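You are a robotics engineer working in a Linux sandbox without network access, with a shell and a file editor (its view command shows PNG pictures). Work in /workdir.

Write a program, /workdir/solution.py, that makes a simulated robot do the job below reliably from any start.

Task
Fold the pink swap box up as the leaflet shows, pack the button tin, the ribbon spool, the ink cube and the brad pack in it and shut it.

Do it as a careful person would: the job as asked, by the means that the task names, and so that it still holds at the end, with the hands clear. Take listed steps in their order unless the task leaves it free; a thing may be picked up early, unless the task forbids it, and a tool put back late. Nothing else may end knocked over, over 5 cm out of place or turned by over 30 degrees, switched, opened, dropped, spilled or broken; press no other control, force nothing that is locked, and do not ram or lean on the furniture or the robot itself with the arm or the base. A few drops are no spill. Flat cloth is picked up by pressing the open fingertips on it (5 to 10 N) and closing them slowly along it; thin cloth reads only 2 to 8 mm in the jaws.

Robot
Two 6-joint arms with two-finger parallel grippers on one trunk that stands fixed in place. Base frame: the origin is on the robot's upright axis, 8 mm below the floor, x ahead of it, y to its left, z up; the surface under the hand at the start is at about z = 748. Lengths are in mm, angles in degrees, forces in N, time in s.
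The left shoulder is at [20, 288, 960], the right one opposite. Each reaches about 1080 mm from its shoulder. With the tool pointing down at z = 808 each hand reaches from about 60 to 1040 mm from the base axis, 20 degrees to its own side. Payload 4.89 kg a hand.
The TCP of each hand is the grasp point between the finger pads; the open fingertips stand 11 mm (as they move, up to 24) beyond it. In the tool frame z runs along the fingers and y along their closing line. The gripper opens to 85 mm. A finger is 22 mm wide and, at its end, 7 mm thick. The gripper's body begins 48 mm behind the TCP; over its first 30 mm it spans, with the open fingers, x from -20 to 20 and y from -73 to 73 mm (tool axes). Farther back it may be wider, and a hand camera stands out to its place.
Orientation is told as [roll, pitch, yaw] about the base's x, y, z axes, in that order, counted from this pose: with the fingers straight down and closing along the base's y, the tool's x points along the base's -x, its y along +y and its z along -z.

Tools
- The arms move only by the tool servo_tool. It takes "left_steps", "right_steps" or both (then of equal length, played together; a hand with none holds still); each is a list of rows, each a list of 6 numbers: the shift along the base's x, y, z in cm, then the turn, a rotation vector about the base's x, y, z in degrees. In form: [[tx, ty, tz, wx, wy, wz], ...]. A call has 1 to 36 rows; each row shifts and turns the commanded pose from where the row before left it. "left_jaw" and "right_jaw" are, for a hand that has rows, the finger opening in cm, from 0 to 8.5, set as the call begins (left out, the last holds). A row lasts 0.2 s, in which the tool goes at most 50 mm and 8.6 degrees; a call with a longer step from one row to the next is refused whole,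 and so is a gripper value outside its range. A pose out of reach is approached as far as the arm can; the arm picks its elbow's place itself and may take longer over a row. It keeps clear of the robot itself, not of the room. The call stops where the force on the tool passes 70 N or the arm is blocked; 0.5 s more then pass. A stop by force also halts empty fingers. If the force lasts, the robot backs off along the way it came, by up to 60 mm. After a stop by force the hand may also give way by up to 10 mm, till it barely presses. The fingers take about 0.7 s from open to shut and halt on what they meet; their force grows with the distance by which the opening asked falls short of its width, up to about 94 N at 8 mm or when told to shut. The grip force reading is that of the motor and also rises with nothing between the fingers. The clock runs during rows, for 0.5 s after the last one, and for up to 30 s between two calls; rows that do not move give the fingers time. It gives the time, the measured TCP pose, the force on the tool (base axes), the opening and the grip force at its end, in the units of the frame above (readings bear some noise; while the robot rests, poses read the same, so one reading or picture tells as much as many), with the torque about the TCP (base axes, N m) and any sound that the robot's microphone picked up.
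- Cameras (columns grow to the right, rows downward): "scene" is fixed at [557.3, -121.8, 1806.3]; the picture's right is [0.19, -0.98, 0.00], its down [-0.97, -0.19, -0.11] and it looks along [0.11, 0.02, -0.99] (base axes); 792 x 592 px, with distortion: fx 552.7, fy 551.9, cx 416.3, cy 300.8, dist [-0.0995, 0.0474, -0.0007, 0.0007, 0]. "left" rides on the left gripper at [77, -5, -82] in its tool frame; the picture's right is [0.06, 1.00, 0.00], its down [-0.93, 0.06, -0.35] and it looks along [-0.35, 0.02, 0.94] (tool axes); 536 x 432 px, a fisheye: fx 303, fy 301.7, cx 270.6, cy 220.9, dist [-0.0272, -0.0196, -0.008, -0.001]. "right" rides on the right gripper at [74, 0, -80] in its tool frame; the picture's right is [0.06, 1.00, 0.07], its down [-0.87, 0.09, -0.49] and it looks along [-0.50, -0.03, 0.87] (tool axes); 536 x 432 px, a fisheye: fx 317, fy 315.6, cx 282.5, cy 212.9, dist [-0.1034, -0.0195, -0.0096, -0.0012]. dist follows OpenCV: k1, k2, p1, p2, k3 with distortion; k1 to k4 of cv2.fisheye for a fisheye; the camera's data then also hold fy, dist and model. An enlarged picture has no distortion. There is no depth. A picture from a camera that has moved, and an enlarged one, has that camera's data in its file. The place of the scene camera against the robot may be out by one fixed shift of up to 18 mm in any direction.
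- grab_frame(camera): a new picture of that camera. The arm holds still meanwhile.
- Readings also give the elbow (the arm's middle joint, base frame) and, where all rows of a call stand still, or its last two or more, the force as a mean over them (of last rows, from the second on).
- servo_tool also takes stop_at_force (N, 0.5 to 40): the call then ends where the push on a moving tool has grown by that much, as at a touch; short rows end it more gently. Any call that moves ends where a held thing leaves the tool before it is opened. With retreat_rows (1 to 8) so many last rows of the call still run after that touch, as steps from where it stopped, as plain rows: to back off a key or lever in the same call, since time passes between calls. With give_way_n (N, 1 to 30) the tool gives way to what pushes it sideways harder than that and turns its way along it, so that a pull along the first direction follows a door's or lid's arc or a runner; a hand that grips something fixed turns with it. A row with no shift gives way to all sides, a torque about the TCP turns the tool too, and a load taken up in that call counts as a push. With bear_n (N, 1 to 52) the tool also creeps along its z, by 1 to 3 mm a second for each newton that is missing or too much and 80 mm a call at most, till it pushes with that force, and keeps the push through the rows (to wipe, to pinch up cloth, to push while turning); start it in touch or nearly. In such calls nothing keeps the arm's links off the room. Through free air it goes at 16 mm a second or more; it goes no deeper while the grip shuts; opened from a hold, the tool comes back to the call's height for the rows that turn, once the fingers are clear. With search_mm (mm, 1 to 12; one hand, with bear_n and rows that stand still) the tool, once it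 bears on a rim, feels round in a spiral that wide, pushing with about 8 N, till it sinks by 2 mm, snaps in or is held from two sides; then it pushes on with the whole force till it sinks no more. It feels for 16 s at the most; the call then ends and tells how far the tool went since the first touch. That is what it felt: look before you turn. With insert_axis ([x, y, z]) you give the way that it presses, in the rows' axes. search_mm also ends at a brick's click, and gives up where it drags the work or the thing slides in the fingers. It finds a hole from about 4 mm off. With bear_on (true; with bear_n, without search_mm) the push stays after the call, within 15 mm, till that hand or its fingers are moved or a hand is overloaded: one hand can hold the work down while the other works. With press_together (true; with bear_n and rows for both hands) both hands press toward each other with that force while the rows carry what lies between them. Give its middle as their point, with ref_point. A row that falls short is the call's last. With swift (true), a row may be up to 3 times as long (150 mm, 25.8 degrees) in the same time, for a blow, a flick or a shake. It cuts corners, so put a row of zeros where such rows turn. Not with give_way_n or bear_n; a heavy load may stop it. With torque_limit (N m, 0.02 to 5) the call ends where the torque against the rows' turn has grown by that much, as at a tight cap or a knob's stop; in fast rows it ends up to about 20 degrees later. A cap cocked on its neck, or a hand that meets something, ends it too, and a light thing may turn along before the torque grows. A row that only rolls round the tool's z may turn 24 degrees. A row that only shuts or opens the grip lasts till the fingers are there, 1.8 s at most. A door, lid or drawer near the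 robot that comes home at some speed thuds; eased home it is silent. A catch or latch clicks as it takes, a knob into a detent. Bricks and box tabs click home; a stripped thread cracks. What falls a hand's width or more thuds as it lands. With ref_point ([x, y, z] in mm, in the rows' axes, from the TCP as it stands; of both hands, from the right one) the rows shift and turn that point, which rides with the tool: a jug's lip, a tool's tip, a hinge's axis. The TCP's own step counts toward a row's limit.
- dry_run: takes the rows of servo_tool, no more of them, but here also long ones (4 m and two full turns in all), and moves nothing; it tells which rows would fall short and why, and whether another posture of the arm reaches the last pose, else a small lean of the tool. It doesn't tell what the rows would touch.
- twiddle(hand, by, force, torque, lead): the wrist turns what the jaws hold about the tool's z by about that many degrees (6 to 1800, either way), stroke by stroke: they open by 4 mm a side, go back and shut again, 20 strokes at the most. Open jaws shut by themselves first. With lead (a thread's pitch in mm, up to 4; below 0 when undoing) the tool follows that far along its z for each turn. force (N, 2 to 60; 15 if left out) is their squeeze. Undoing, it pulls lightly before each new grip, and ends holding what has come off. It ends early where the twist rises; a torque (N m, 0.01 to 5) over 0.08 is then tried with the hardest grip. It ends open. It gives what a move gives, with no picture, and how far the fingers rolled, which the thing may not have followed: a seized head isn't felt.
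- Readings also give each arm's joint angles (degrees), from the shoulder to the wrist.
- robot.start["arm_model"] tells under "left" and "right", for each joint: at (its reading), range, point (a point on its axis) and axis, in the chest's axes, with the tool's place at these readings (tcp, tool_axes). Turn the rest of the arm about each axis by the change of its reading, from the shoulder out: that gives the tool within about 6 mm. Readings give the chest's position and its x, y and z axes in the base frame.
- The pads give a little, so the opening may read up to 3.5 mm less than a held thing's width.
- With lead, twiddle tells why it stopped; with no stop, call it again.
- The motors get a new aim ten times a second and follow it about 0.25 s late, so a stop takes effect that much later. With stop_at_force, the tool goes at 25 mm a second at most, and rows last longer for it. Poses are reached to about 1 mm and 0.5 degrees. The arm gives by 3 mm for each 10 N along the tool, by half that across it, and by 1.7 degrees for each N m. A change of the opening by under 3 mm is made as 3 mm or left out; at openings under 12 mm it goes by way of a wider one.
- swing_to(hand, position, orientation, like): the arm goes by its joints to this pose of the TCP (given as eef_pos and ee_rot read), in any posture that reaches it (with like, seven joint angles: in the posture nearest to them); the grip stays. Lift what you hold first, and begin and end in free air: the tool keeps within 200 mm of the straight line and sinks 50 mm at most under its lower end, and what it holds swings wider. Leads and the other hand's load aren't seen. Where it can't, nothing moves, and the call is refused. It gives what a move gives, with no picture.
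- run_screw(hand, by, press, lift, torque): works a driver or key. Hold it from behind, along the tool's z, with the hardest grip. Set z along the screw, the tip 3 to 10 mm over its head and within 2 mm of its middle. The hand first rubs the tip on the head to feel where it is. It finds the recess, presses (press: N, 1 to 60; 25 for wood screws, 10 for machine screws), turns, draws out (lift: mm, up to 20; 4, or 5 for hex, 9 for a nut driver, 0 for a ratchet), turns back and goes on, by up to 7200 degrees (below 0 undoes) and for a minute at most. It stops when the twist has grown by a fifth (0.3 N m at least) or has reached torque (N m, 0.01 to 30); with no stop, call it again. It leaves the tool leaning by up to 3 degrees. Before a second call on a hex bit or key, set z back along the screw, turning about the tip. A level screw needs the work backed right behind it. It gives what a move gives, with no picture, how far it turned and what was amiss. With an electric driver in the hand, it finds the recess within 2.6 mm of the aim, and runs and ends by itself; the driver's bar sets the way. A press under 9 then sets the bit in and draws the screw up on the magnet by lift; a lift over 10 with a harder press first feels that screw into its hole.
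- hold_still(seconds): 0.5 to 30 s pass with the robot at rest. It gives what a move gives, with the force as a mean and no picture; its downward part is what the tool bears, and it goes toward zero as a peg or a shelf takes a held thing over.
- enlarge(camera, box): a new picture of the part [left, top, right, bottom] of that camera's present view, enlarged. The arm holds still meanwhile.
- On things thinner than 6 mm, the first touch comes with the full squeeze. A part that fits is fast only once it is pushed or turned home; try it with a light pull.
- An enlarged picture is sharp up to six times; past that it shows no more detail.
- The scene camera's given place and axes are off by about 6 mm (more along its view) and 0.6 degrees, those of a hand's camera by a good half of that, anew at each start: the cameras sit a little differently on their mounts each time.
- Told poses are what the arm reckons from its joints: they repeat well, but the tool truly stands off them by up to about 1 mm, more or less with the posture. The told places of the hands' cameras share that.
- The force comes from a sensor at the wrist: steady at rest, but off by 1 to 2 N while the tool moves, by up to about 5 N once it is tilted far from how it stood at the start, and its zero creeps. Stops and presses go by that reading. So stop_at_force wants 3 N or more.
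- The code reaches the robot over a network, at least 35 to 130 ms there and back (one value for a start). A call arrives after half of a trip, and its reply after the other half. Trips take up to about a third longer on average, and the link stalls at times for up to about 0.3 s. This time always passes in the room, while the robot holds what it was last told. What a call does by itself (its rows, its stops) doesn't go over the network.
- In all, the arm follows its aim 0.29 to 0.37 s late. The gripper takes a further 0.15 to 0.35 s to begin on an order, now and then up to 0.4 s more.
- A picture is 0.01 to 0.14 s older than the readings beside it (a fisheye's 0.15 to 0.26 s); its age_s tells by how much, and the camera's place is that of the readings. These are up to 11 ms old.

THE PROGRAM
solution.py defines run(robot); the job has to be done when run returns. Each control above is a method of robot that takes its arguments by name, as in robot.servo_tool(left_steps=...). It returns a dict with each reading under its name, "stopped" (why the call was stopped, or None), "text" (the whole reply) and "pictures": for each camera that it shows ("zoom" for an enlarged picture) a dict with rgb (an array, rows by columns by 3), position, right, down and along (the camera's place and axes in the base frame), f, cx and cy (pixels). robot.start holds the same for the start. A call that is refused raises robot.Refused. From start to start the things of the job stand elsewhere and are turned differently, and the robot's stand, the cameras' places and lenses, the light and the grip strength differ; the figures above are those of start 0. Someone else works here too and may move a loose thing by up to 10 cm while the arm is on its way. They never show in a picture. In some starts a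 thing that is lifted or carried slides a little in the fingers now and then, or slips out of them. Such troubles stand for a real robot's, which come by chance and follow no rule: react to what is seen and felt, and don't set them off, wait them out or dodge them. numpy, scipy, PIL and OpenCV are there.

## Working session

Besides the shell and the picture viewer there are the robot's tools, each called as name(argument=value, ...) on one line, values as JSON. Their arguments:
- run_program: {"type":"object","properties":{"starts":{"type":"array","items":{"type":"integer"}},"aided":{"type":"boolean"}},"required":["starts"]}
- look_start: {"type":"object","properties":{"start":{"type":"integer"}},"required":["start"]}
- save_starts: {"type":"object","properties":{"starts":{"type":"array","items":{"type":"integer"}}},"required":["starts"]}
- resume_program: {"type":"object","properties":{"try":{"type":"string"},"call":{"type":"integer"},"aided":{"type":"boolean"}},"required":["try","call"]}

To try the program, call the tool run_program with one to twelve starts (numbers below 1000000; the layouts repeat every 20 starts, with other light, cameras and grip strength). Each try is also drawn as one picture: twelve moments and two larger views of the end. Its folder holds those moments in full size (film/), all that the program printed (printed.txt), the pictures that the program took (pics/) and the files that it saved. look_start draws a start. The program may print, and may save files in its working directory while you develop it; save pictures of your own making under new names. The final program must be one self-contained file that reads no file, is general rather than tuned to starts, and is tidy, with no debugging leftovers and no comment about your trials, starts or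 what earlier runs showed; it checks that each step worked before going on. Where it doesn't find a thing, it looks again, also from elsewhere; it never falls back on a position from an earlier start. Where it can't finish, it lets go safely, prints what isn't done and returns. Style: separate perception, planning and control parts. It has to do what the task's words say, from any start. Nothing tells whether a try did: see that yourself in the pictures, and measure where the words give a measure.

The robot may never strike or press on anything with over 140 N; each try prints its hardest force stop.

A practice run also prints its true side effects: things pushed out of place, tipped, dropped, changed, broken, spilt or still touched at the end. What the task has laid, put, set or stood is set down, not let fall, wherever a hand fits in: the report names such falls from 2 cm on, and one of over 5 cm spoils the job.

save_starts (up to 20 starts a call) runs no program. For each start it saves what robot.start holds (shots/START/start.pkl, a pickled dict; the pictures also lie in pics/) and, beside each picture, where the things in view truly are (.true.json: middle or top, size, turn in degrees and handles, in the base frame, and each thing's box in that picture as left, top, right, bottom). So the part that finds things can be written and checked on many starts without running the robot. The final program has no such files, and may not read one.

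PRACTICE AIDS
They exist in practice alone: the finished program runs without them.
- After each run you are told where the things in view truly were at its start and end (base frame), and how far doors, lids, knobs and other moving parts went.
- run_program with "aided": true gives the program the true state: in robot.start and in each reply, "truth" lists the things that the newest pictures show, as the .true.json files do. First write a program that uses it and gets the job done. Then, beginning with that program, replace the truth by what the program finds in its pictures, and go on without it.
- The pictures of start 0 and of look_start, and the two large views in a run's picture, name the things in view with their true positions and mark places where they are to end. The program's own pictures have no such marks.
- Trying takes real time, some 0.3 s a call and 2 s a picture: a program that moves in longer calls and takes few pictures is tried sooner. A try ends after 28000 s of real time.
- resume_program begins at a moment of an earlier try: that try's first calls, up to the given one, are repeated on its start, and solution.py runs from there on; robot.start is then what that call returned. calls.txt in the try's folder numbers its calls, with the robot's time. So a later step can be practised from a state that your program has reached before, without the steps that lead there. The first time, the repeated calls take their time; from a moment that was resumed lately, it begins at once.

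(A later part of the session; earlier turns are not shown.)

```bash
cd /workdir && wc -l src/*.py && grep -n -E "^(class|def) |^    def " src/*.py | cut -c1-150
```

```text
   116 src/00_head.py
   247 src/10_models.py
   108 src/20_see.py
   261 src/21_seebox.py
   170 src/22_seethings.py
   418 src/30_routes.py
   366 src/40_plan.py
   234 src/50_rig.py
    41 src/55_eyes.py
   563 src/60_job.py
  2524 total
src/00_head.py:19:class Trouble(Exception):
src/00_head.py:23:class Blocked(Exception):
src/00_head.py:27:class OutOfReach(Blocked):
src/00_head.py:39:def unit(vector):
src/00_head.py:44:def cos(degrees):
src/00_head.py:48:def sin(degrees):
src/00_head.py:52:def atan2(y, x):
src/00_head.py:56:def shift(x=0.0, y=0.0, z=0.0):
src/00_head.py:62:def turn(axis, degrees=1.0):
src/00_head.py:68:def tilt(degrees, toward=0.0):
src/00_head.py:73:def carry(pose, points):
src/00_head.py:77:def inverse(pose):
src/00_head.py:81:def difference(start, end):
src/00_head.py:87:def steps(first, last, stride):
src/00_head.py:92:def circle(radius):
src/00_head.py:97:def at_height(points, z=0.0):
src/00_head.py:102:def along_outline(corners, stride):
src/00_head.py:110:def outside(corners, points):
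src/10_models.py:17:def blank_panels():
src/10_models.py:18:    def mirrored(points):
src/10_models.py:53:def on_panel(name, points, margin=0.0):
src/10_models.py:58:def panel_points(name, stride=12.0):
src/10_models.py:69:class Box:
src/10_models.py:72:    def __init__(self, x, y, z, yaw):
src/10_models.py:77:    def pose(self):
src/10_models.py:81:    def swing(self):
src/10_models.py:85:    def folded(self, folds):
src/10_models.py:90:    def moved(self, x=0.0, y=0.0, yaw=0.0):
src/10_models.py:95:    def hinge(self, name):
src/10_models.py:99:    def sheet(self, name):
src/10_models.py:105:    def reach(self, name, radius=None):
src/10_models.py:113:    def points(self, names=PANELS):
src/10_models.py:116:    def raised_points(self):
src/10_models.py:132:def fingertip(gap):
src/10_models.py:137:def gripper_balls(gap):
src/10_models.py:148:class Wall(namedtuple("Wall", "way distance")):
src/10_models.py:153:    def clearance(self, centres, radii):
src/10_models.py:157:class Arm:
src/10_models.py:162:    def __init__(self, hand, start):
src/10_models.py:169:    def solve(self, poses):
src/10_models.py:193:    def orientation(self, joints):
src/10_models.py:200:    def shun(self, pose):
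src/10_models.py:204:    def ease(self, poses):
src/10_models.py:215:    def balls(self, poses, gap):
src/10_models.py:230:    def shy(self, poses, keep=10.0):
src/10_models.py:240:    def glide(self, start, end, count):
src/20_see.py:8:class View:
src/20_see.py:11:    def __init__(self, camera, picture, balls, mounts):
src/20_see.py:21:    def pose(self):
src/20_see.py:27:    def project(self, points):
src/20_see.py:43:    def unmasked(self):
src/20_see.py:58:    def grain(self, place):
src/20_see.py:62:    def sample(self, image, points):
src/20_see.py:69:    def shows(self, points):
src/20_see.py:72:    def tell_pink(self, pink, wood):
src/20_see.py:78:    def cast(self, points, height):
src/20_see.py:84:def level_grid(centre, half, cell):
src/20_see.py:90:def chroma(rgb):
src/20_see.py:96:def blur(image, cells):
src/20_see.py:100:def correlate(image, kernel):
src/20_see.py:105:def peak(image):
src/21_seebox.py:12:def panel_rim(name, stride=8.0):
src/21_seebox.py:28:def family(names):
src/21_seebox.py:34:def first_hit(sheets, eye, points):
src/21_seebox.py:45:def rim_marks(sheets, eye):
src/21_seebox.py:63:def visible_marks(box, view, names):
src/21_seebox.py:74:def edge_offsets(view, marks, reach):
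src/21_seebox.py:87:class BoxFit:
src/21_seebox.py:90:    def __init__(self, box, views, folds=(), names=PANELS, height=0.05, mounts=()):
src/21_seebox.py:100:    def apply(self, values):
src/21_seebox.py:105:    def misses(self, values, matches):
src/21_seebox.py:115:    def step(self, reach):
src/21_seebox.py:134:    def run(self, reaches=(8, 5, 3, 3)):
src/21_seebox.py:140:def agreement(box, views, names=PANELS):
src/21_seebox.py:147:def unclaimed(box, view, names):
src/21_seebox.py:154:def rim_scores(box, sheets, view, probe):
src/21_seebox.py:170:def cover_scores(box, sheets, view, shrink=4):
src/21_seebox.py:172:    def outlines(name, sheet):
src/21_seebox.py:177:    def filled(polygons):
src/21_seebox.py:190:def scan_folds(box, views, ranges):
src/21_seebox.py:206:def lid_fold(box, views):
src/21_seebox.py:210:    def likeness(fold):
src/21_seebox.py:218:def search_box(box, views, half, yaws, cell=4.0):
src/21_seebox.py:241:def track_box(box, views, scans=(), settled=()):
src/22_seethings.py:20:def colour_drift(view, centre):
src/22_seethings.py:30:def colour_masks(tints):
src/22_seethings.py:32:    def distance(known):
src/22_seethings.py:40:def roundness(rgb, diameter, cell):
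src/22_seethings.py:56:def find_item(view, name, centre, half):
src/22_seethings.py:77:def item_points(item):
src/22_seethings.py:85:def hull(points):
src/22_seethings.py:90:def ground_under(view, box, spots, reach=65.0):
src/22_seethings.py:108:def drawings(view, box, level):
src/22_seethings.py:124:def find_leaflet(view, box):
src/22_seethings.py:137:def find_board(view, box, items):
src/22_seethings.py:143:def find_table(view, box, outlines):
src/22_seethings.py:160:def find_wall(view, rim):
src/30_routes.py:16:def touch(frame, point, facing=np.eye(4), spot=(0.0, 0.0, 0.0), gap=0.0):
src/30_routes.py:25:def above(pose, height):
src/30_routes.py:29:def behind(pose, distance):
src/30_routes.py:33:def sweep(hinge, facing, radius, angles, along=0.0):
src/30_routes.py:43:def bearing_of(frame):
src/30_routes.py:47:def walk_route(floor, length, gap, roll, hand, force=7.0):
src/30_routes.py:56:    def pose(point, yaw, tip, finger, up=0.0):
src/30_routes.py:60:    def first(out, height, yaw=skew, tip=0.0):
src/30_routes.py:63:    def second(out, height, up=0.0, level=False):
src/30_routes.py:76:def side_routes(box, name, bend=167, dwell=6.0):
src/30_routes.py:92:def ear_routes(box, name, bend):
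src/30_routes.py:102:    def easing(facing, angle):
src/30_routes.py:105:    def pushing(facing, angle):
src/30_routes.py:122:def front_raise_routes(box):
src/30_routes.py:135:def front_lock_routes(box):
src/30_routes.py:141:    def astride(out, height, lean=0.0, gap=0.0):
src/30_routes.py:145:    def spot(wall, over):
src/30_routes.py:150:    def clasping(over, lean):
src/30_routes.py:178:def back_routes(box):
src/30_routes.py:193:def wall_share(box):
src/30_routes.py:198:def lid_raised(box, angle):
src/30_routes.py:203:def lid_upright(box, wall):
src/30_routes.py:207:def lid_routes(box):
src/30_routes.py:211:    def hooking(angle, clear=0.0):
src/30_routes.py:224:def wall_arc(box, pose, fold):
src/30_routes.py:231:def balanced(box):
src/30_routes.py:236:def lid_release(box, pose):
src/30_routes.py:245:def slide_routes(box, move):
src/30_routes.py:258:def spin_leg(box, pose, yaw, move):
src/30_routes.py:264:def wing_routes(box, name):
src/30_routes.py:277:def twisted(pose, pinch, wing, twist):
src/30_routes.py:282:def flap_routes(box, pose):
src/30_routes.py:286:    def swing(first, last):
src/30_routes.py:303:def tuck_folds(box):
src/30_routes.py:308:def shut_routes(box):
src/30_routes.py:316:    def hooking(angle, clear=0.0):
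src/30_routes.py:322:    def pushing(wall, fold, reach, lean, gap=0.0):
src/30_routes.py:327:    def astride(fold, gap=OPEN):
src/30_routes.py:331:    def off(pose, *offsets):
src/30_routes.py:355:def tuck_route(box, hold):
src/30_routes.py:364:    def pushing(lid, flaps):
src/30_routes.py:380:def base_holds(box, bearings=range(0, 360, 45)):
src/30_routes.py:388:def tab_press(box, hold):
src/30_routes.py:396:def wall_holds(box):
src/30_routes.py:403:def slot(box, name):
src/30_routes.py:409:def grips(box, item):
src/40_plan.py:15:def flipped(route):
src/40_plan.py:20:def corrected(route, correction):
src/40_plan.py:25:def either_way(routes):
src/40_plan.py:29:def hover(hold):
src/40_plan.py:33:def poses_of(route):
src/40_plan.py:37:def swept(box, *passing):
src/40_plan.py:42:def apart(centres, radii, others, other_radii):
src/40_plan.py:52:def off_body(points):
src/40_plan.py:58:def comfort(*margins):
src/40_plan.py:65:def prospect(scores):
src/40_plan.py:71:def stagger(arms, tracks):
src/40_plan.py:77:    def clearance(lag):
src/40_plan.py:84:class Planner:
src/40_plan.py:85:    def __init__(self, arms, first_balls):
src/40_plan.py:90:    def note_wall(self, wall):
src/40_plan.py:98:    def furnish(self, box, leaflet, board, ground):
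src/40_plan.py:111:    def admit_to_board(self):
src/40_plan.py:114:    def park(self, hand, table, aside=210.0):
src/40_plan.py:119:    def home(self, hand, place, back=190.0, height=295.0):
src/40_plan.py:131:    def nearest(self, place):
src/40_plan.py:134:    def overhead(self, hand, place, yaw, height=230.0):
src/40_plan.py:139:    def room(self, centres, radii, table):
src/40_plan.py:148:    def judge(self, hand, route, table):
src/40_plan.py:155:    def pair(self, box, routes, holds, keep_off, workers=HANDS, sequel=None):
src/40_plan.py:185:    def crossing(self, box, stage):
src/40_plan.py:196:    def beside(self, box, routes, worker, other):
src/40_plan.py:206:    def passage(self, box, hand, goal, other):
src/40_plan.py:213:    def pinned_stage(self, box, routes, passing):
src/40_plan.py:217:    def lock_stage(self, box):
src/40_plan.py:222:    def wing_stage(self, wing, box, hand, pose):
src/40_plan.py:225:    def flap_stage(self, box, hand, pose):
src/40_plan.py:228:    def shut_stage(self, box):
src/40_plan.py:231:    def margins(self, panel, box, hand, pose):
src/40_plan.py:249:    def spin(self, panel, box, hand, pose):
src/40_plan.py:265:    def lid_stage(self, box):
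src/40_plan.py:286:    def card_room(self, box):
src/40_plan.py:291:    def leeway(self, box, moves, zones):
src/40_plan.py:303:    def relief(self, box, plan, score):
src/40_plan.py:315:    def roomier(self, box, edges=(), choices=(), radius=125.0):
src/40_plan.py:336:    def fetch(self, box, item, others):
src/50_rig.py:5:class Rig:
src/50_rig.py:12:    def __init__(self, robot):
src/50_rig.py:17:    def pose(self, hand):
src/50_rig.py:22:    def force(self, hand):
src/50_rig.py:25:    def gap(self, hand):
src/50_rig.py:28:    def balls(self):
src/50_rig.py:32:    def note(self, reply):
src/50_rig.py:36:    def wait(self, seconds):
src/50_rig.py:39:    def play(self, tracks, jaws=None, **options):
src/50_rig.py:58:    def recover(self, stopped, tracks):
src/50_rig.py:73:    def move(self, paths, jaws=None, stride=45.0, swing=8.0, **options):
src/50_rig.py:87:    def travel(self, goals, jaws=None, swift=True):
src/50_rig.py:104:    def jaws(self, hand, gap, rows=2):
src/50_rig.py:107:    def feel(self, hand, way, unloaded, push):
src/50_rig.py:118:    def follow(self, hand, route, *names):
src/50_rig.py:131:    def loaded(self, pose, force):
src/50_rig.py:136:    def press(self, hand, pose, force):
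src/50_rig.py:149:    def brace(self, hand, force):
src/50_rig.py:156:    def tow(self, hand, way, force):
src/50_rig.py:164:    def relax(self, hand, force):
src/50_rig.py:169:    def lower(self, hand, pose, force):
src/50_rig.py:177:    def holding(self, hand, force=8.0):
src/50_rig.py:180:    def bite(self, hand, gap):
src/50_rig.py:185:    def grip(self, hand, width):
src/50_rig.py:200:    def retrace(self, hand, way):
src/50_rig.py:205:    def set_down(self, hand, pose):
src/50_rig.py:214:    def strive(self, hand, poses, gap):
src/50_rig.py:222:    def withdraw(self, table, hands=HANDS):
src/55_eyes.py:1:class Eyes:
src/55_eyes.py:4:    def __init__(self, rig):
src/55_eyes.py:11:    def view(self, camera, picture):
src/55_eyes.py:16:    def grab(self, camera, points=None):
src/55_eyes.py:28:    def learn_colours(self, box, views):
src/60_job.py:15:class Bench:
src/60_job.py:18:    def __init__(self, rig, planner):
src/60_job.py:24:    def table(self):
src/60_job.py:27:    def go(self, goals):
src/60_job.py:30:    def park(self, aside=210.0):
src/60_job.py:33:    def pictures(self, points, margin=45.0, hands=HANDS, back=190.0, height=295.0):
src/60_job.py:39:    def align(self, box, views, doubt):
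src/60_job.py:44:    def find_blank(self, doubt, views=()):
src/60_job.py:59:    def calibrate(self, doubt, *yaws):
src/60_job.py:74:    def look(self, *scans, hands=HANDS, back=None):
src/60_job.py:87:    def glance(self, hands):
src/60_job.py:97:    def spot(self, name, view, centre, half):
src/60_job.py:105:    def in_box(self, place):
src/60_job.py:108:    def packed(self, name):
src/60_job.py:111:    def haunts(self, name):
src/60_job.py:120:    def survey(self, *names):
src/60_job.py:135:class Job:
src/60_job.py:136:    def __init__(self, robot):
src/60_job.py:143:    def box(self):
src/60_job.py:146:    def expect(self, folds):
src/60_job.py:149:    def steps(self):
src/60_job.py:166:    def attempt(self, step):
src/60_job.py:182:    def feel_table(self):
src/60_job.py:193:    def make_room(self, edge, *choices):
src/60_job.py:197:    def slide(self, move):
src/60_job.py:212:    def take_places(self, plan):
src/60_job.py:225:    def pin(self, stage, force=34.0):
src/60_job.py:228:    def release(self, stage):
src/60_job.py:231:    def work(self, routes, *passing):
src/60_job.py:241:    def check(self, folds):
src/60_job.py:248:    def get_ready(self, tries):
src/60_job.py:262:    def handiness(self, side):
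src/60_job.py:268:    def raise_side(self, index, tries):
src/60_job.py:277:    def fold_ear(self, ear, tries):
src/60_job.py:283:    def square_side(self, side, tries):
src/60_job.py:290:    def raise_front(self, tries):
src/60_job.py:297:    def lock_front(self, tries):
src/60_job.py:319:    def seat_tabs(self, stage):
src/60_job.py:340:    def raise_back(self, tries):
src/60_job.py:351:    def spin(self, hand, panel):
src/60_job.py:359:    def shape_lid(self, tries):
src/60_job.py:378:    def take_lid(self):
src/60_job.py:397:    def look_past(self, hand, *scans):
src/60_job.py:410:    def fold_wing(self, hand, wing):
src/60_job.py:425:    def sweep_wing(self, hand, wing, route):
src/60_job.py:446:    def bend_wing(self, hand, wing, route):
src/60_job.py:457:    def fold_flap(self, hand):
src/60_job.py:466:    def pack(self, name, tries):
src/60_job.py:491:    def peer(self, hand, pose, item):
src/60_job.py:495:    def hover_over(self, name, trust_survey):
src/60_job.py:520:    def shut(self, tries):
src/60_job.py:534:    def tuck_lid_in(self):
src/60_job.py:552:def run(robot):
```

```bash
cd /workdir && cat src/50_rig.py
```

```text
# ======================================================================================
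# Control: the robot
# ======================================================================================

class Rig:
    """Moves the hands through poses and keeps the newest readings."""

    ROWS = 36
    GIVE = 0.4
    CLEAR = 280.0

    def __init__(self, robot):
        self.robot, self.now, self.heard = robot, robot.start, ""
        self.arms = {hand: Arm(hand, robot.start) for hand in HANDS}
        self.aims = {hand: self.pose(hand) for hand in HANDS}

    def pose(self, hand):
        pose = shift(*self.now[hand + "_eef_pos"])
        pose[:3, :3] = Rotation.from_euler("xyz", self.now[hand + "_ee_rot"], degrees=True).as_matrix()
        return pose @ DOWN

    def force(self, hand):
        return np.array(self.now[hand + "_ft_force"], float)

    def gap(self, hand):
        return float(self.now[hand + "_opening"])

    def balls(self):
        parts = [self.arms[hand].balls(self.pose(hand), self.gap(hand)) for hand in HANDS]
        return np.vstack([centres for centres, _ in parts]), np.hstack([radii for _, radii in parts])

    def note(self, reply):
        self.now = reply
        self.heard += "".join(line for line in reply["text"].splitlines() if "heard" in line)

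    def wait(self, seconds):
        self.note(self.robot.hold_still(seconds=seconds))

    def play(self, tracks, jaws=None, **options):
        """Run one row for each pose."""
        jaws = {hand + "_jaw": gap / 10 for hand, gap in (jaws or {}).items()}
        count = max(map(len, tracks.values()))
        tracks = {hand: track + track[-1:] * (count - len(track)) for hand, track in tracks.items()}
        done = 0
        while done < count:
            part = {hand: [self.aims[hand]] + track[done:done + self.ROWS]
                    for hand, track in tracks.items()}
            rows = {hand + "_steps": [[*(move / 10).tolist(), *spin.tolist()]
                                      for move, spin in map(difference, poses, poses[1:])]
                    for hand, poses in part.items()}
            self.note(self.robot.servo_tool(**rows, **jaws, **options))
            stopped, short = self.now["stopped"], "out of reach" in self.now["text"]
            if stopped or short:
                return self.recover(stopped, {hand: track[done:] for hand, track in tracks.items()})
            self.aims.update({hand: poses[-1] for hand, poses in part.items()})
            done += self.ROWS

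    def recover(self, stopped, tracks):
        """A call also ends when a panel slips off the fingers; then the rest of it is still run."""
        rest = {hand: [self.aims[hand]] for hand in HANDS}
        for hand in HANDS:
            load = self.force(hand) * (np.linalg.norm(self.force(hand)) > 8)
            self.aims[hand] = shift(*(-self.GIVE * load)) @ self.pose(hand)
            if re.search(f"{hand} hand( out of reach|.*the arm was blocked)", self.now["text"]):
                self.arms[hand].shun(self.aims[hand])
        if "left the tool" not in self.now["text"]:
            raise Blocked(stopped) if stopped else OutOfReach("a pose was out of reach")
        row = re.search(r"stopped in row (\d+)", self.now["text"])
        for hand, track in tracks.items():
            rest[hand] = track[min(int(row[1]) if row else self.ROWS, len(track)) - 1:]
        self.move(rest)

    def move(self, paths, jaws=None, stride=45.0, swing=8.0, **options):
        """Lead each hand through its poses, by at most stride mm and swing degrees a row."""
        tracks = {}
        for hand, path in paths.items():
            tracks[hand] = []
            for start, end in zip([self.aims[hand], *path], path):
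                move, spin = difference(start, end)
                count = int(max(np.linalg.norm(move) / stride, np.linalg.norm(spin) / swing)) + 1
                for k in np.arange(1, count + 1) / count:
                    pose = turn(spin, k) @ start
                    pose[:3, 3] = start[:3, 3] + k * move
                    tracks[hand].append(pose)
        self.play(tracks, jaws, **options)

    def travel(self, goals, jaws=None, swift=True):
        """Go through free air, then take the measured poses as the commanded ones."""
        stride, swing = (70.0, 16.0) if swift else (40.0, 7.0)
        tracks = {}
        for hand, goal in goals.items():
            way = [self.aims[hand]] + self.arms[hand].glide(self.aims[hand], goal, 12)
            longest = np.linalg.norm(list(map(difference, way, way[1:])), axis=-1).max(axis=0)
            count = int(12 * (longest / (stride, swing)).max()) + 1
            tracks[hand] = self.arms[hand].glide(self.aims[hand], goal, count) + [goal]
        if len(tracks) == 2:
            _, lag = stagger(self.arms, {hand: [self.aims[hand]] + tracks[hand] for hand in HANDS})
            for hand, delay in zip(HANDS, (-lag, lag)):
                tracks[hand] = [self.aims[hand]] * delay + tracks[hand]
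        self.play(tracks, jaws, **({"swift": True} if swift else {}))
        for hand in goals:
            self.aims[hand] = self.pose(hand)

    def jaws(self, hand, gap, rows=2):
        self.play({hand: [self.aims[hand]] * rows}, {hand: gap})

    def feel(self, hand, way, unloaded, push):
        """Inch along a way till the hand pushes about as hard as wanted; gives the shift made."""
        start = self.aims[hand]
        for _ in range(2):
            missing = push - (unloaded - self.force(hand)) @ way
            if abs(missing) > 1.5:
                self.move({hand: [shift(*(way * np.clip(0.6 * missing, -2, 2))) @ self.aims[hand]] * 2})
        if (unloaded - self.force(hand)) @ way < 1.0:
            self.move({hand: [start]})
        return (self.aims[hand] - start)[:3, 3]

    def follow(self, hand, route, *names):
        """Run the named legs of a route, or all of them."""
        offset = np.zeros(3)
        for leg in (route[name] for name in names or route):
            start, unloaded = self.aims[hand], self.force(hand)
            poses = [shift(*offset) @ pose for pose in leg.poses]
            guard = {"stop_at_force": leg.limit} if leg.limit else {}
            self.move({hand: poses}, {hand: leg.gap}, leg.stride, leg.swing, **guard)
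            if leg.push:
                offset += self.feel(hand, unit((poses[-1] - start)[:3, 3]), unloaded, leg.push)
            if leg.dwell:
                self.wait(leg.dwell)

    def loaded(self, pose, force):
        """The aim that pushes straight down at a pose; the arm gives twice as much along the tool."""
        along = pose[:3, 2]
        return shift(*(-self.GIVE * force * unit(Z + along[2] * along))) @ pose

    def press(self, hand, pose, force):
        """Come down on something and bear on it by the arm's own springiness."""
        unloaded, load = self.force(hand), force
        rising = [self.loaded(pose, push) for push in (5, force / 2, force, force)]
        self.move({hand: [above(pose, 8), above(pose, 3), *rising]}, {hand: 0.0})
        for _ in range(2):
            missing = force - (self.force(hand) - unloaded)[2]
            if missing > 0.2 * force:
                load += 1.2 * min(missing, force / 2)
                self.move({hand: [self.loaded(pose, load)] * 2})
        if not 0.4 * force < (self.force(hand) - unloaded)[2] < force + 25:
            raise Blocked("the holding hand did not meet the card where it was seen")

    def brace(self, hand, force):
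        """Shift the load of a hand that bears on something, till it feels this force."""
        for _ in range(2):
            missing = force - self.force(hand)
            if np.linalg.norm(missing) > 3.0:
                self.move({hand: [shift(*(-self.GIVE * missing)) @ self.aims[hand]] * 2})

    def tow(self, hand, way, force):
        """Follow a way as much higher or lower as keeps up an upward pull; gives its true end."""
        unloaded, lift = self.force(hand), self.GIVE * force
        for pose in way + way[-1:]:
            self.move({hand: [above(pose, lift)] * 2}, stride=8.0)
            lift += self.GIVE * np.clip(force - (unloaded - self.force(hand))[2], -10, force)
        return above(way[-1], lift - self.GIVE * force)

    def relax(self, hand, force):
        """Bear on only lightly."""
        spring = (self.pose(hand) - self.aims[hand])[:3, 3]
        self.move({hand: [self.loaded(shift(*spring) @ self.aims[hand], force)]})

    def lower(self, hand, pose, force):
        """Go slowly toward a pose; tells whether a touch ended the move."""
        try:
            self.play({hand: [pose]}, stop_at_force=force)
        except Blocked:
            return True
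        return False

    def holding(self, hand, force=8.0):
        return self.now[hand + "_grasp_force"] > force

    def bite(self, hand, gap):
        """The jaws make no small changes, so they come to a gap from a wider one."""
        self.jaws(hand, self.gap(hand) + 4, 1)
        self.jaws(hand, gap, 3)

    def grip(self, hand, width):
        """Feel for the thing's true width, then squeeze no harder than is needed; a pack would crush."""
        for gap in np.arange(1.08 * width, 0.85 * width, -0.6):
            self.bite(hand, gap)
            if self.holding(hand, 0.8):
                break
        else:
            raise Blocked("the fingers closed on nothing")
        for gap in self.gap(hand) - np.arange(2.7, 10.0, 1.4):
            self.bite(hand, gap)
            if self.holding(hand, 11.0):
                break
        if not self.holding(hand):
            raise Blocked("the fingers get no hold")

    def retrace(self, hand, way):
        """Go back along the part of a way that the hand has come."""
        reached = np.linalg.norm((np.array(way) - self.aims[hand])[:, :3, 3], axis=1).argmin()
        self.move({hand: way[reached::-1]})

    def set_down(self, hand, pose):
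        """Lower what the hand holds till it stands, let go and draw the fingers off it."""
        if not self.holding(hand):
            raise Blocked("the thing slipped out of the fingers")
        self.move({hand: [above(pose, 14)]}, stride=20.0)
        self.lower(hand, above(pose, -5), 4.0)
        self.jaws(hand, self.gap(hand) + 8, 3)
        self.move({hand: [behind(pose, 20), behind(pose, 65)]})

    def strive(self, hand, poses, gap):
        """Go through some poses as nearly as the arm reaches; a row that falls short ends its call."""
        for pose in poses:
            for _ in range(5):
                with contextlib.suppress(OutOfReach):
                    self.move({hand: [pose]}, {hand: gap}, stride=25.0)
                    break

    def withdraw(self, table, hands=HANDS):
        """Let go of any card, back off and rise; a hand that pins the box down goes last."""
        for hand in sorted(hands, key=lambda hand: self.force(hand)[2]):
            height = self.aims[hand][2, 3] - table
            if height < self.CLEAR:
                gap = OPEN if height > 120 else min(self.gap(hand) + 14, OPEN)
                clear = behind(self.aims[hand], 90)
                way = self.arms[hand].shy([clear, above(clear, max(table + self.CLEAR - clear[2, 3], 0))])
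                with contextlib.suppress(Blocked):
                    self.jaws(hand, gap, 3)
                    self.strive(hand, way, gap)
```

```bash
cd /workdir && sed -n 135,563p src/60_job.py
```

```text
class Job:
    def __init__(self, robot):
        self.rig = Rig(robot)
        self.planner = Planner(self.rig.arms, self.rig.balls())
        self.bench = Bench(self.rig, self.planner)
        self.sides, self.unsure = SIDES, []

    @property
    def box(self):
        return self.bench.box

    def expect(self, folds):
        self.bench.box = self.box.folded({name: folds[name] for name in folds.keys() - self.bench.settled})

    def steps(self):
        """Each step with its name; a step is given its count of earlier tries and tells if it is done."""
        yield "find the box", self.get_ready
        yield "raise one side", functools.partial(self.raise_side, 0)
        yield "raise the other side", functools.partial(self.raise_side, 1)
        for ear in EARS:
            yield f"fold in the {ear}", functools.partial(self.fold_ear, ear)
        for side in SIDES:
            yield f"square the {side}", functools.partial(self.square_side, side)
        yield "raise the front wall", self.raise_front
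        yield "lock the front wall over the ears", self.lock_front
        yield "raise the back wall", self.raise_back
        yield "fold the lid's wings and flap", self.shape_lid
        for name in SUPPLIES:
            yield f"pack the {name}", functools.partial(self.pack, name)
        yield "shut the box", self.shut

    def attempt(self, step):
        """Try a step till it is done; each try is looked at from elsewhere, in case one view misleads."""
        reason = "it did not come out right"
        for tries, standoff in zip(range(TRIES), itertools.cycle(STANDOFFS)):
            self.bench.standoff = standoff
            try:
                if step(tries):
                    return
            except Blocked as hitch:
                reason = str(hitch)
                self.rig.withdraw(self.bench.table)
                self.bench.look(*self.unsure)
        raise Trouble(reason)

    # ---- moves that several steps share

    def feel_table(self):
        """Press a fingertip on the middle of the base; tells how high the table under it lies."""
        hand, spot = self.planner.nearest(self.box.place), carry(self.box.pose, CARD * Z)
        pose = self.planner.overhead(hand, spot, 0, fingertip(0))
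        self.rig.travel({hand: above(pose, HOVER), OTHER[hand]: self.planner.home(OTHER[hand], spot, 330)},
                        {hand: 0.0})
        self.rig.press(hand, pose, 16.0)
        height = self.rig.pose(hand)[2, 3] - fingertip(0) - CARD
        self.rig.move({hand: [above(pose, 5), above(pose, HOVER)]})
        return height

    def make_room(self, edge, *choices):
        """Slide the box, if need be, to where a panel's edge lies free and some routes are in reach."""
        self.slide(self.planner.roomier(self.box, [edge], choices))

    def slide(self, move):
        """Shift the box by a raised side; tells whether that was done."""
        routes = either_way(slide_routes(self.box, move))
        if not (move.any() and routes):
            return False
        homes = {hand: self.planner.home(hand, self.box.place, 330) for hand in HANDS}
        score, hand, route, _ = max((self.planner.beside(self.box, routes, hand, homes[OTHER[hand]])
                                     for hand in HANDS), key=lambda stage: stage.score)
        if score > 0:
            self.bench.go({**homes, hand: route["near"].poses[0]})
            self.rig.follow(hand, corrected(route, self.bench.glance(HANDS)))
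            self.bench.box = self.box.moved(*move[:2])
            self.bench.look()
        return score > 0

    def take_places(self, plan):
        """Bring the hands to the stage that plan(box) gives: one to its route, the other over its hold."""
        stage = plan(self.box)
        if stage.score < 0 and self.slide(self.planner.relief(self.box, plan, stage.score)):
            stage = plan(self.box)
        if stage.score < CRAMPED:
            raise Blocked("the arms have no room for it")
        worker, holder, first = stage.worker, OTHER[stage.worker], next(iter(stage.route.values()))
        self.rig.travel({worker: first.poses[0], holder: hover(stage.hold)},
                        {worker: first.gap, holder: 0.0})
        correction = self.bench.glance(HANDS)
        return stage._replace(route=corrected(stage.route, correction), hold=correction @ stage.hold)

    def pin(self, stage, force=34.0):
        self.rig.press(OTHER[stage.worker], stage.hold, force)

    def release(self, stage):
        self.rig.move({OTHER[stage.worker]: [above(stage.hold, 8), hover(stage.hold)]})

    def work(self, routes, *passing):
        """Run one of routes(box) on the pinned box, which is braced against any push on its edge."""
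        stage = self.take_places(lambda box: self.planner.pinned_stage(box, routes, passing))
        self.pin(stage)
        if "slide" in stage.route:
            push, _ = difference(stage.route["land"].poses[0], stage.route["slide"].poses[0])
            self.rig.brace(OTHER[stage.worker], 36.0 * Z + 5.0 * unit(push))
        self.rig.follow(stage.worker, stage.route)
        self.release(stage)

    def check(self, folds):
        self.expect(folds)
        self.bench.look(*self.unsure)
        return self.box.folds

    # ---- the steps

    def get_ready(self, tries):
        self.bench.find_blank(10.0, [] if tries else list(self.bench.eyes.first.values()))
        self.bench.calibrate(10.0)
        self.box.place[2] = self.feel_table()
        self.bench.calibrate(0.3, -85, 85)
        scene = self.bench.survey(*reversed(SUPPLIES))
        self.bench.look()
        outlines = self.bench.leaflet, find_board(scene, self.box, self.bench.items.values())
        ground, rim = find_table(scene, self.box, outlines)
        self.planner.furnish(self.box, *outlines, ground)
        self.planner.note_wall(find_wall(scene, rim))
        self.sides = sorted(SIDES, key=self.handiness, reverse=True)
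        return True

    def handiness(self, side):
        """How easily a side can be raised with the box where it is."""
        stage = self.planner.pinned_stage(self.box, lambda box: side_routes(box, side), [{side: 160}])
        move = self.planner.roomier(self.box, [side], [side_routes(self.box, side)])
        return min(stage.score, 20) - np.linalg.norm(move) / 15

    def raise_side(self, index, tries):
        side = self.sides[index]
        ears = family([side])[1:]
        self.unsure = [{side: ANY_FOLD}] + [{ear: range(-60, 40, 2)} for ear in ears]
        harder = (170, 10.0) if self.box.folds[side] > 60 else ()
        self.make_room(side, side_routes(self.box, side))
        self.work(lambda box: side_routes(box, side, *harder), {side: 90}, {side: 160})
        return self.check({side: 93.0, **dict.fromkeys(ears, -40.0)})[side] > 88

    def fold_ear(self, ear, tries):
        self.unsure = [{ear: ANY_FOLD}]
        bend = 157 + 5 * (self.box.folds[ear] > 60)
        self.work(lambda box: ear_routes(box, ear, bend), *({ear: fold} for fold in (90, 120, bend)))
        return self.check({ear: 89.0, PANELS[ear].parent: 85.0})[ear] > 85 - tries

    def square_side(self, side, tries):
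        self.unsure = []
        if self.box.folds[side] < 89:
            self.work(lambda box: side_routes(box, side, 99, 3.0))
            self.check({side: 90.0})
        return self.box.folds[side] > 86.5

    def raise_front(self, tries):
        self.unsure = [SPRUNG]
        raised = self.box.folded(FRONT_AT_REST)
        self.make_room("inner wall", front_raise_routes(self.box), front_lock_routes(raised))
        self.work(front_raise_routes, {"front wall": 90}, {"front wall": 90, "wall top": 80})
        return self.check(FRONT_AT_REST)["front wall"] > 35

    def lock_front(self, tries):
        if not self.bench.settled and self.box.folds["front wall"] < 65:
            self.bench.look({**SPRUNG, "inner wall": range(0, 72, 8)})
        stage = self.take_places(self.planner.lock_stage)
        self.pin(stage, 23.0)
        self.bench.settled.clear()
        self.unsure = [dict(zip(FRONT, (range(38, 96, 4), range(30, 96, 12), range(0, 100, 8))))]
        worker, helper = stage.worker, OTHER[stage.worker]
        self.rig.follow(worker, stage.route, "near", "roll", "turn")
        try:
            self.seat_tabs(stage)
        finally:
            self.rig.move({helper: [above(self.rig.aims[helper], 15), hover(self.rig.aims[helper])]})
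            self.rig.follow(worker, stage.route, "open", "leave")
        locked = dict.fromkeys(FRONT, 90.0)
        wall, clicked = self.check(locked)["front wall"], "click" in self.rig.heard
        if not (wall > 78 if clicked else wall > 84 and tries > 1):
            return False
        self.expect({**locked, **dict.fromkeys(SIDES + EARS[::2], 90.0)})
        self.bench.settled.update(TRAY)
        return True

    def seat_tabs(self, stage):
        """One hand squeezes the doubled wall flat, and eases its grip once the other bears on the top."""
        worker, helper, press = stage.worker, OTHER[stage.worker], tab_press(self.box, stage.hold)
        self.rig.relax(helper, 5.0)
        for _ in range(3):
            self.rig.follow(worker, stage.route, "clasp")
            with contextlib.suppress(Blocked):
                self.rig.follow(worker, stage.route, "rock")
            if self.rig.gap(worker) < 4 * CARD:
                break
        else:
            raise Blocked("the tabs wedge on the base")
        self.rig.move({helper: [above(stage.hold, 75), above(press, 20)]})
        for force in (35.0, 41.0, 47.0):
            self.rig.follow(worker, stage.route, "squeeze")
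            self.rig.press(helper, press, force)
            self.rig.follow(worker, stage.route, "ease")
            if "click" in self.rig.heard:
                return self.rig.jaws(worker, 16.0, 3)
            self.rig.move({helper: [above(press, 10)]})

    def raise_back(self, tries):
        """An ear that stands out over the wall would hold it down, so it is folded in again first."""
        for ear in EARS[1::2]:
            if self.box.folds[ear] < 85:
                self.fold_ear(ear, tries)
        self.unsure = [{"back wall": range(0, 64, 2), "lid": range(-4, 50, 2)}]
        self.make_room("flap", back_routes(self.box))
        self.work(back_routes, {"back wall": 85, "lid": 15})
        self.check(LID_AT_REST)
        return self.box.reach("flap")[1] > 60

    def spin(self, hand, panel):
        pose = self.rig.aims[hand]
        score, move, yaw = self.planner.spin(panel, self.box, hand, pose)
        if score < 2 * CRAMPED:
            raise Blocked(f"the arms have no room to fold the {panel}")
        self.rig.follow(hand, {"spin": spin_leg(self.box, pose, yaw, move)})
        self.bench.box = self.box.moved(*move[:2], yaw)

    def shape_lid(self, tries):
        """One hand holds the lid upright and turns the box so that the other can get at each wing."""
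        self.unsure = [LID_SCAN] + [{name: ANY_FOLD} for name in (*WINGS, "flap")]
        if self.box.folds["flap"] < 40:
            self.expect({wing: 0.0 for wing in WINGS if self.box.folds[wing] < 80})
            hand = self.take_lid()
            try:
                self.look_past(hand)
                for wing in WINGS:
                    self.fold_wing(hand, wing)
            except Blocked:
                self.rig.withdraw(self.bench.table, [OTHER[hand]])
                for poses, gap in lid_release(self.box, self.rig.aims[hand]):
                    self.rig.strive(hand, poses, gap)
                raise
            self.fold_flap(hand)
        folds = self.check({**LID_AT_REST, "flap": 66.0})
        return min(folds[name] for name in (*WINGS, "flap")) >= 40

    def take_lid(self):
        """Pinch the upright lid, and pull the back wall square with it so that its crease is set.

        The wall is then let back to where its springs balance, with its foot just off the table.
        """
        stage = self.take_places(self.planner.lid_stage)
        hand, held, eased = stage.worker, lid_raised(self.box, 90), balanced(self.box)
        self.pin(stage)
        self.rig.follow(hand, stage.route)
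        if self.rig.gap(hand) < 1.0:
            raise Blocked("the fingers missed the lid")
        top = self.rig.tow(hand, wall_arc(held, self.rig.aims[hand], 90), 5.0)
        self.rig.wait(4.0)
        back = wall_arc(lid_upright(held, 90), above(top, 3), eased.folds["back wall"])
        self.rig.move({hand: back}, stride=8.0)
        self.release(stage)
        self.bench.box = eased
        return hand

    def look_past(self, hand, *scans):
        """Look with the free hand; the lid stands upright in the other, which tells how the back wall leans.

        From one side it can only be told roughly how far a wing is folded.
        """
        about = {name: round(self.box.folds[name]) for name in UPRIGHT}
        nearby = {name: range(fold - 21, fold + 22, 3) for name, fold in about.items()}
        self.bench.look(nearby, *scans, hands=[OTHER[hand]], back=330)
        out = carry(inverse(self.box.hinge("back wall")), self.rig.pose(hand)[:3, 3])[0]
        wall = np.degrees(np.arccos(np.clip(out / PANELS["back wall"].length, 0, 0.95)))
        self.bench.box = lid_upright(self.box, wall)
        self.expect({wing: 90.0 * (self.box.folds[wing] > 72) for wing in WINGS})

    def fold_wing(self, hand, wing):
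        """The robot itself may hide the wing, so it counts as folded only if its spring was felt too."""
        for _ in range(3):
            if self.box.folds[wing]:
                break
            self.spin(hand, wing)
            stage = self.planner.wing_stage(wing, self.box, hand, self.rig.aims[hand])
            if self.sweep_wing(OTHER[hand], wing, stage.route) > WING_SPRING / 2:
                self.expect({wing: 91.0})
                self.look_past(hand, {wing: ANY_FOLD})
            else:
                self.look_past(hand)
        if not self.box.folds[wing]:
            raise Blocked(f"the {wing} does not stay folded")

    def sweep_wing(self, hand, wing, route):
        """Run a wing's route; gives the force with which the bent wing pushed back.

        A far twist of the lid tips the box, so the pinch is then loosened for a moment to let it stand flat.
        """
        self.rig.travel({hand: route["near"].poses[0]}, {hand: 0.0})
        try:
            self.rig.follow(hand, route, "near")
            twist = self.bend_wing(hand, wing, route)
            self.rig.wait(5.0)
            loaded = self.rig.force(hand)
            self.rig.follow(hand, route, "leave")
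        except Blocked:
            self.rig.retrace(hand, route["near"].poses + route["break"].poses + route["bend"].poses)
            raise
        spring = np.linalg.norm(loaded - self.rig.force(hand))
        if twist > 15:
            self.rig.jaws(OTHER[hand], 12.0, 3)
            self.rig.jaws(OTHER[hand], 0.0, 3)
        return spring

    def bend_wing(self, hand, wing, route):
        """Go along as the lid twists away, as told by how far it pries the pinch open; gives that twist."""
        pinch, shut, twist = self.rig.aims[OTHER[hand]], self.rig.gap(OTHER[hand]), 0.0
        for pose in route["break"].poses:
            self.rig.move({hand: [twisted(pose, pinch, wing, twist)]}, stop_at_force=12.0)
            twist = min(atan2(self.rig.gap(OTHER[hand]) - shut, 2 * HALF_WIDTH), 24.0)
        rest = [twisted(pose, pinch, wing, twist * max(0.8 - k / 4, 0))
                for k, pose in enumerate(route["bend"].poses)]
        self.rig.move({hand: rest}, stop_at_force=16.0)
        return twist

    def fold_flap(self, hand):
        self.spin(hand, "flap")
        self.look_past(hand)
        stage = self.planner.flap_stage(self.box, hand, self.rig.aims[hand])
        self.rig.travel({OTHER[hand]: hover(stage.hold)}, {OTHER[hand]: 0.0})
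        self.pin(stage)
        self.rig.follow(hand, stage.route)
        self.release(stage)

    def pack(self, name, tries):
        self.unsure = []
        self.planner.admit_to_board()
        if tries:
            self.bench.survey(name)
            if self.bench.packed(name):
                return True
        hand, route = self.hover_over(name, trust_survey=tries > 1)
        start, take = route["take"].poses
        self.rig.move({hand: [route["near"].poses[-1], start, start]}, {hand: route["take"].gap})
        if self.rig.lower(hand, take, 6.0):
            raise Blocked(f"the fingers met something on their way down to the {name}")
        self.rig.grip(hand, SUPPLIES[name].width)
        try:
            self.rig.move({hand: route["carry"].poses})
            self.bench.glance(HANDS)
        except Blocked:
            self.rig.retrace(hand, route["carry"].poses)
            self.rig.set_down(hand, take)
            raise
        self.rig.set_down(hand, *route["put"].poses)
        self.rig.follow(hand, route, "leave")
        self.bench.spot(name, self.bench.eyes.grab(hand), slot(self.box, name)[:3, 3], 40)
        return self.bench.packed(name)

    def peer(self, hand, pose, item):
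        self.rig.move({hand: [pose] * 2})
        return self.bench.spot(item.name, self.bench.eyes.grab(hand), item.place, 140)

    def hover_over(self, name, trust_survey):
        """Bring a hand over a supply and look again, till it is seen to lie still.

        Where the hand's camera cannot make it out, the place that was just surveyed may have to do.
        """
        for _ in range(4):
            item = self.bench.items[name]
            others = [other for other in self.bench.items.values() if other is not item]
            score, hand, route, _ = self.planner.fetch(self.box, item, others)
            if score < -25:
                raise Blocked(f"no hand can get at the {name}")
            self.bench.go({hand: route["near"].poses[0],
                           OTHER[hand]: self.planner.park(OTHER[hand], self.bench.table, ASIDE)})
            high, low = route["near"].poses
            seen = self.peer(hand, low, item) or self.peer(hand, high, item) or trust_survey and item
            if not seen:
                raise Blocked(f"the {name} is no longer where it was")
            period = 90 if SUPPLIES[name].width == SUPPLIES[name].length else 180
            twist = (seen.yaw - item.yaw + period / 2) % period - period / 2
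            if np.linalg.norm(seen.place - item.place) < 10 and abs(twist) < 12:
                correction = shift(*seen.place) @ turn(Z, twist) @ shift(*-item.place)
                route["carry"].poses[0] = correction @ route["carry"].poses[0]
                return hand, {**route, **corrected({"take": route["take"]}, correction)}
        raise Blocked(f"the {name} does not lie still")

    def shut(self, tries):
        self.unsure = [LID_SCAN]
        self.bench.settled.update((*WINGS, "flap"))
        self.bench.look()
        self.tuck_lid_in()
        self.rig.wait(3.0)
        self.expect({"back wall": 88.0, "lid": 94.0})
        views = self.bench.look(LID_SCAN)
        folds = self.box.folds
        if folds["back wall"] > 75 and folds["lid"] > 65:
            folds["back wall"] = 88.0
            folds["lid"] = lid_fold(self.box, views)
        return self.box.swing > SHUT

    def tuck_lid_in(self):
        """One hand brings the lid over; the other first backs the box, then leads the flap in."""
        stage = self.take_places(self.planner.shut_stage)
        lid, tuck = stage.route, tuck_route(self.box, stage.hold)
        worker, helper = stage.worker, OTHER[stage.worker]
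        self.rig.move({helper: [above(stage.hold, height) for height in (8, 2, -3.5)]})
        self.rig.follow(worker, lid, *itertools.takewhile(lambda name: name != "enter", lid))
        self.rig.follow(helper, tuck, "off")
        if self.box.swing < TUCKED:
            self.rig.follow(helper, tuck, "bend")
            self.rig.play({worker: lid["enter"].poses, helper: tuck["enter"].poses}, stop_at_force=25.0)
            self.rig.follow(helper, tuck, "away")
        self.rig.follow(worker, lid, "down")
        self.rig.follow(helper, tuck, "press")
        self.rig.follow(worker, lid, "leave")
        self.rig.follow(helper, tuck, "leave")


def run(robot):
    """Do the steps in their order; whatever stops them, let go and tell what is left undone."""
    job = Job(robot)
    steps_left = list(job.steps())
    try:
        while steps_left:
            job.attempt(steps_left[0][1])
            steps_left.pop(0)
        print("The box is folded, packed and shut.")
    except Exception as trouble:
        job.rig.withdraw(job.bench.table)
        print(f"Stopped: {trouble}. Not done: " + "; ".join(name for name, _ in steps_left) + ".")
```

```bash
cd /workdir && awk '{printf "%s:%s%s ", $1,$2, substr($4,1,1)}' runs/132_start496/calls.txt | fold -w 220
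```

```text
1:3.1s 2:3.2e 3:3.3e 4:3.4e 5:6.0s 6:8.2s 7:9.3s 8:10.7s 9:12.5s 10:12.6e 11:12.7e 12:12.8e 13:14.8s 14:14.9g 15:18.0s 16:18.0g 17:21.1s 18:21.2g 19:25.7s 20:25.8e 21:25.9e 22:25.9e 23:33.9s 24:34.0g 25:34.0g 26:36.4s 27
:37.4s 28:38.4s 29:39.7s 30:41.1s 31:42.2s 32:43.8s 33:46.0s 34:48.3s 35:49.9s 36:52.6s 37:59.1h 38:62.0s 39:63.4s 40:66.2s 41:66.3e 42:66.4e 43:66.5e 44:71.8s 45:71.8g 46:71.9g 47:74.2s 48:75.3s 49:76.3s 50:78.4s 51:79.
8s 52:80.9s 53:82.5s 54:84.4s 55:86.6s 56:88.2s 57:90.9s 58:97.4h 59:99.5s 60:100.9s 61:103.2s 62:103.2e 63:103.3e 64:103.4e 65:110.2s 66:110.2g 67:110.3g 68:112.7s 69:113.7s 70:116.7s 71:124.6s 72:130.2h 73:132.8s 74:13
4.3s 75:137.4s 76:137.4e 77:137.5e 78:137.6e 79:143.2s 80:143.2g 81:143.3g 82:145.6s 83:148.7s 84:157.3s 85:162.9h 86:164.8s 87:166.2s 88:168.5s 89:168.6e 90:168.7e 91:168.7e 92:174.5s 93:174.6g 94:174.7g 95:177.0s 96:18
0.0s 97:188.0s 98:193.6h 99:195.4s 100:196.8s 101:199.8s 102:199.8e 103:199.9e 104:200.0e 105:205.8s 106:205.8g 107:205.9g 108:208.2s 109:211.2s 110:219.2s 111:224.7h 112:227.4s 113:228.9s 114:230.7s 115:230.8e 116:230.9
e 117:231.0e 118:235.3s 119:235.4g 120:235.5g 121:237.8s 122:239.9s 123:241.3s 124:244.9h 125:246.3s 126:247.9s 127:250.6s 128:250.6e 129:250.7e 130:250.8e 131:254.8s 132:254.8g 133:254.9g 134:257.3s 135:258.3s 136:260.4
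s 137:261.8s 138:265.4h 139:266.8s 140:268.2s 141:270.5s 142:270.6e 143:270.7e 144:270.8e 145:273.8s 146:273.8g 147:273.9g 148:275.8s 149:277.8s 150:279.1s 151:280.9s 152:282.1s 153:283.9s 154:284.0e 155:284.1e 156:284.2
e 157:287.7s 158:287.7g 159:287.8g 160:290.1s 161:291.2s 162:292.2s 163:294.3s 164:295.7s 165:296.8s 166:298.4s 167:299.4s 168:300.5s 169:303.1s 170:308.2s 171:311.7h 172:314.6s 173:316.0s 174:318.7s 175:318.8e 176:318.8
e 177:318.9e 178:322.9s 179:323.0g 180:323.1g 181:325.4s 182:326.6s 183:330.9s 184:332.1s 185:333.0s 186:334.2s 187:336.6s 188:338.4s 189:339.4s 190:341.2s 191:343.7s 192:345.4s 193:346.8s 194:349.3s 195:350.9s 196:354.2
s 197:354.3e 198:354.4e 199:354.4e 200:358.0s 201:358.0g 202:358.1g 203:359.8s 204:361.9s 205:363.5s 206:365.1s 207:366.4s 208:368.9s 209:368.9e 210:369.0e 211:369.1e 212:373.4s 213:373.5g 214:373.6g 215:375.9s 216:376.9
s 217:378.0s 218:380.1s 219:381.5s 220:382.6s 221:384.2s 222:385.2s 223:386.3s 224:388.9s 225:394.4s 226:396.9h 227:400.6s 228:402.1s 229:405.8s 230:405.8e 231:405.9e 232:406.0e 233:421.4s 234:421.5g 235:421.5g 236:423.9
s 237:425.9s 238:428.8s 239:430.6s 240:431.9s 241:434.1s 242:435.3s 243:436.5s 244:437.8s 245:439.0s 246:440.1s 247:444.6h 248:446.4s 249:447.9s 250:450.0s 251:450.1e 252:450.2e 253:453.3s 254:456.3s 255:457.8s 256:459.6
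s 257:460.6s 258:461.6s 259:462.6s 260:463.5s 261:464.4s 262:467.8s 263:473.3h 264:475.6s 265:476.6h 266:480.3s 267:480.4e 268:480.5e 269:485.8s 270:488.1s 271:489.5s 272:491.4s 273:492.3s 274:493.4s 275:494.3s 276:495.2
s 277:496.2s 278:499.6s 279:505.1h 280:508.2s 281:509.2h 282:511.4s 283:511.5e 284:511.6e 285:523.1s 286:524.2s 287:524.2e 288:524.3e 289:528.0s 290:530.2s 291:531.2s 292:533.1s 293:534.6s 294:536.4s 295:539.9s 296:544.4
h 297:547.3s 298:549.6s 299:550.6s 300:552.1s 301:553.7s 302:553.8e 303:553.9e 304:554.0e 305:557.5s 306:558.9s 307:559.0g 308:561.7s 309:563.6s 310:564.8s 311:566.6s 312:567.7s 313:569.1s 314:570.5s 315:572.2s 316:573.2
s 317:574.7s 318:575.7s 319:577.2s 320:578.4s 321:580.0s 322:583.5s 323:583.5g 324:583.6g 325:584.9s 326:586.5s 327:587.9s 328:589.1s 329:590.6s 330:590.6g 331:593.9s 332:595.3s 333:595.4g 334:598.0s 335:599.8s 336:600.8
s 337:602.5s 338:603.7s 339:605.4s 340:606.6s 341:608.2s 342:609.3s 343:610.9s 344:612.2s 345:613.8s 346:614.8s 347:616.3s 348:617.5s 349:619.0s 350:620.0s 351:621.4s 352:622.7s 353:624.3s 354:629.8s 355:629.8g 356:629.9
g 357:632.1s 358:633.6s 359:635.2s 360:636.5s 361:637.9s 362:638.0g 363:640.3s 364:641.7s 365:641.8g 366:643.9s 367:645.7s 368:646.8s 369:648.6s 370:649.9s 371:651.5s 372:652.7s 373:654.2s 374:655.4s 375:656.9s 376:657.9
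s 377:659.3s 378:660.6s 379:662.2s 380:663.2s 381:664.7s 382:668.3s 383:668.4g 384:668.5g 385:669.8s 386:671.3s 387:673.0s 388:674.2s 389:675.6s 390:675.7g 391:678.5s 392:680.8s 393:680.8g 394:682.8s 395:684.6s 396:685.8
s 397:687.5s 398:688.9s 399:690.5s 400:691.8s 401:693.6s 402:694.9s 403:696.5s 404:697.7s 405:699.6s 406:700.5s 407:701.7s 408:703.4s 409:707.4s 410:707.4g 411:707.5g 412:708.8s 413:710.3s 414:712.0s 415:713.2s 416:714.6
s 417:714.7g 418:716.8s 419:716.8e 420:716.9e 421:717.0e 422:719.8s 423:719.9g 424:720.0g 425:721.7s 426:723.1s 427:725.8s 428:728.2s 429:732.0s 430:733.9s 431:735.9s 432:738.2s 433:739.4s 434:741.3s 435:744.1s 436:746.8
s 437:749.0s 438:750.7s 439:752.3s 440:754.1s 441:755.6s 442:759.1h 443:761.6s 444:761.6e 445:761.7e 446:761.8e 
```

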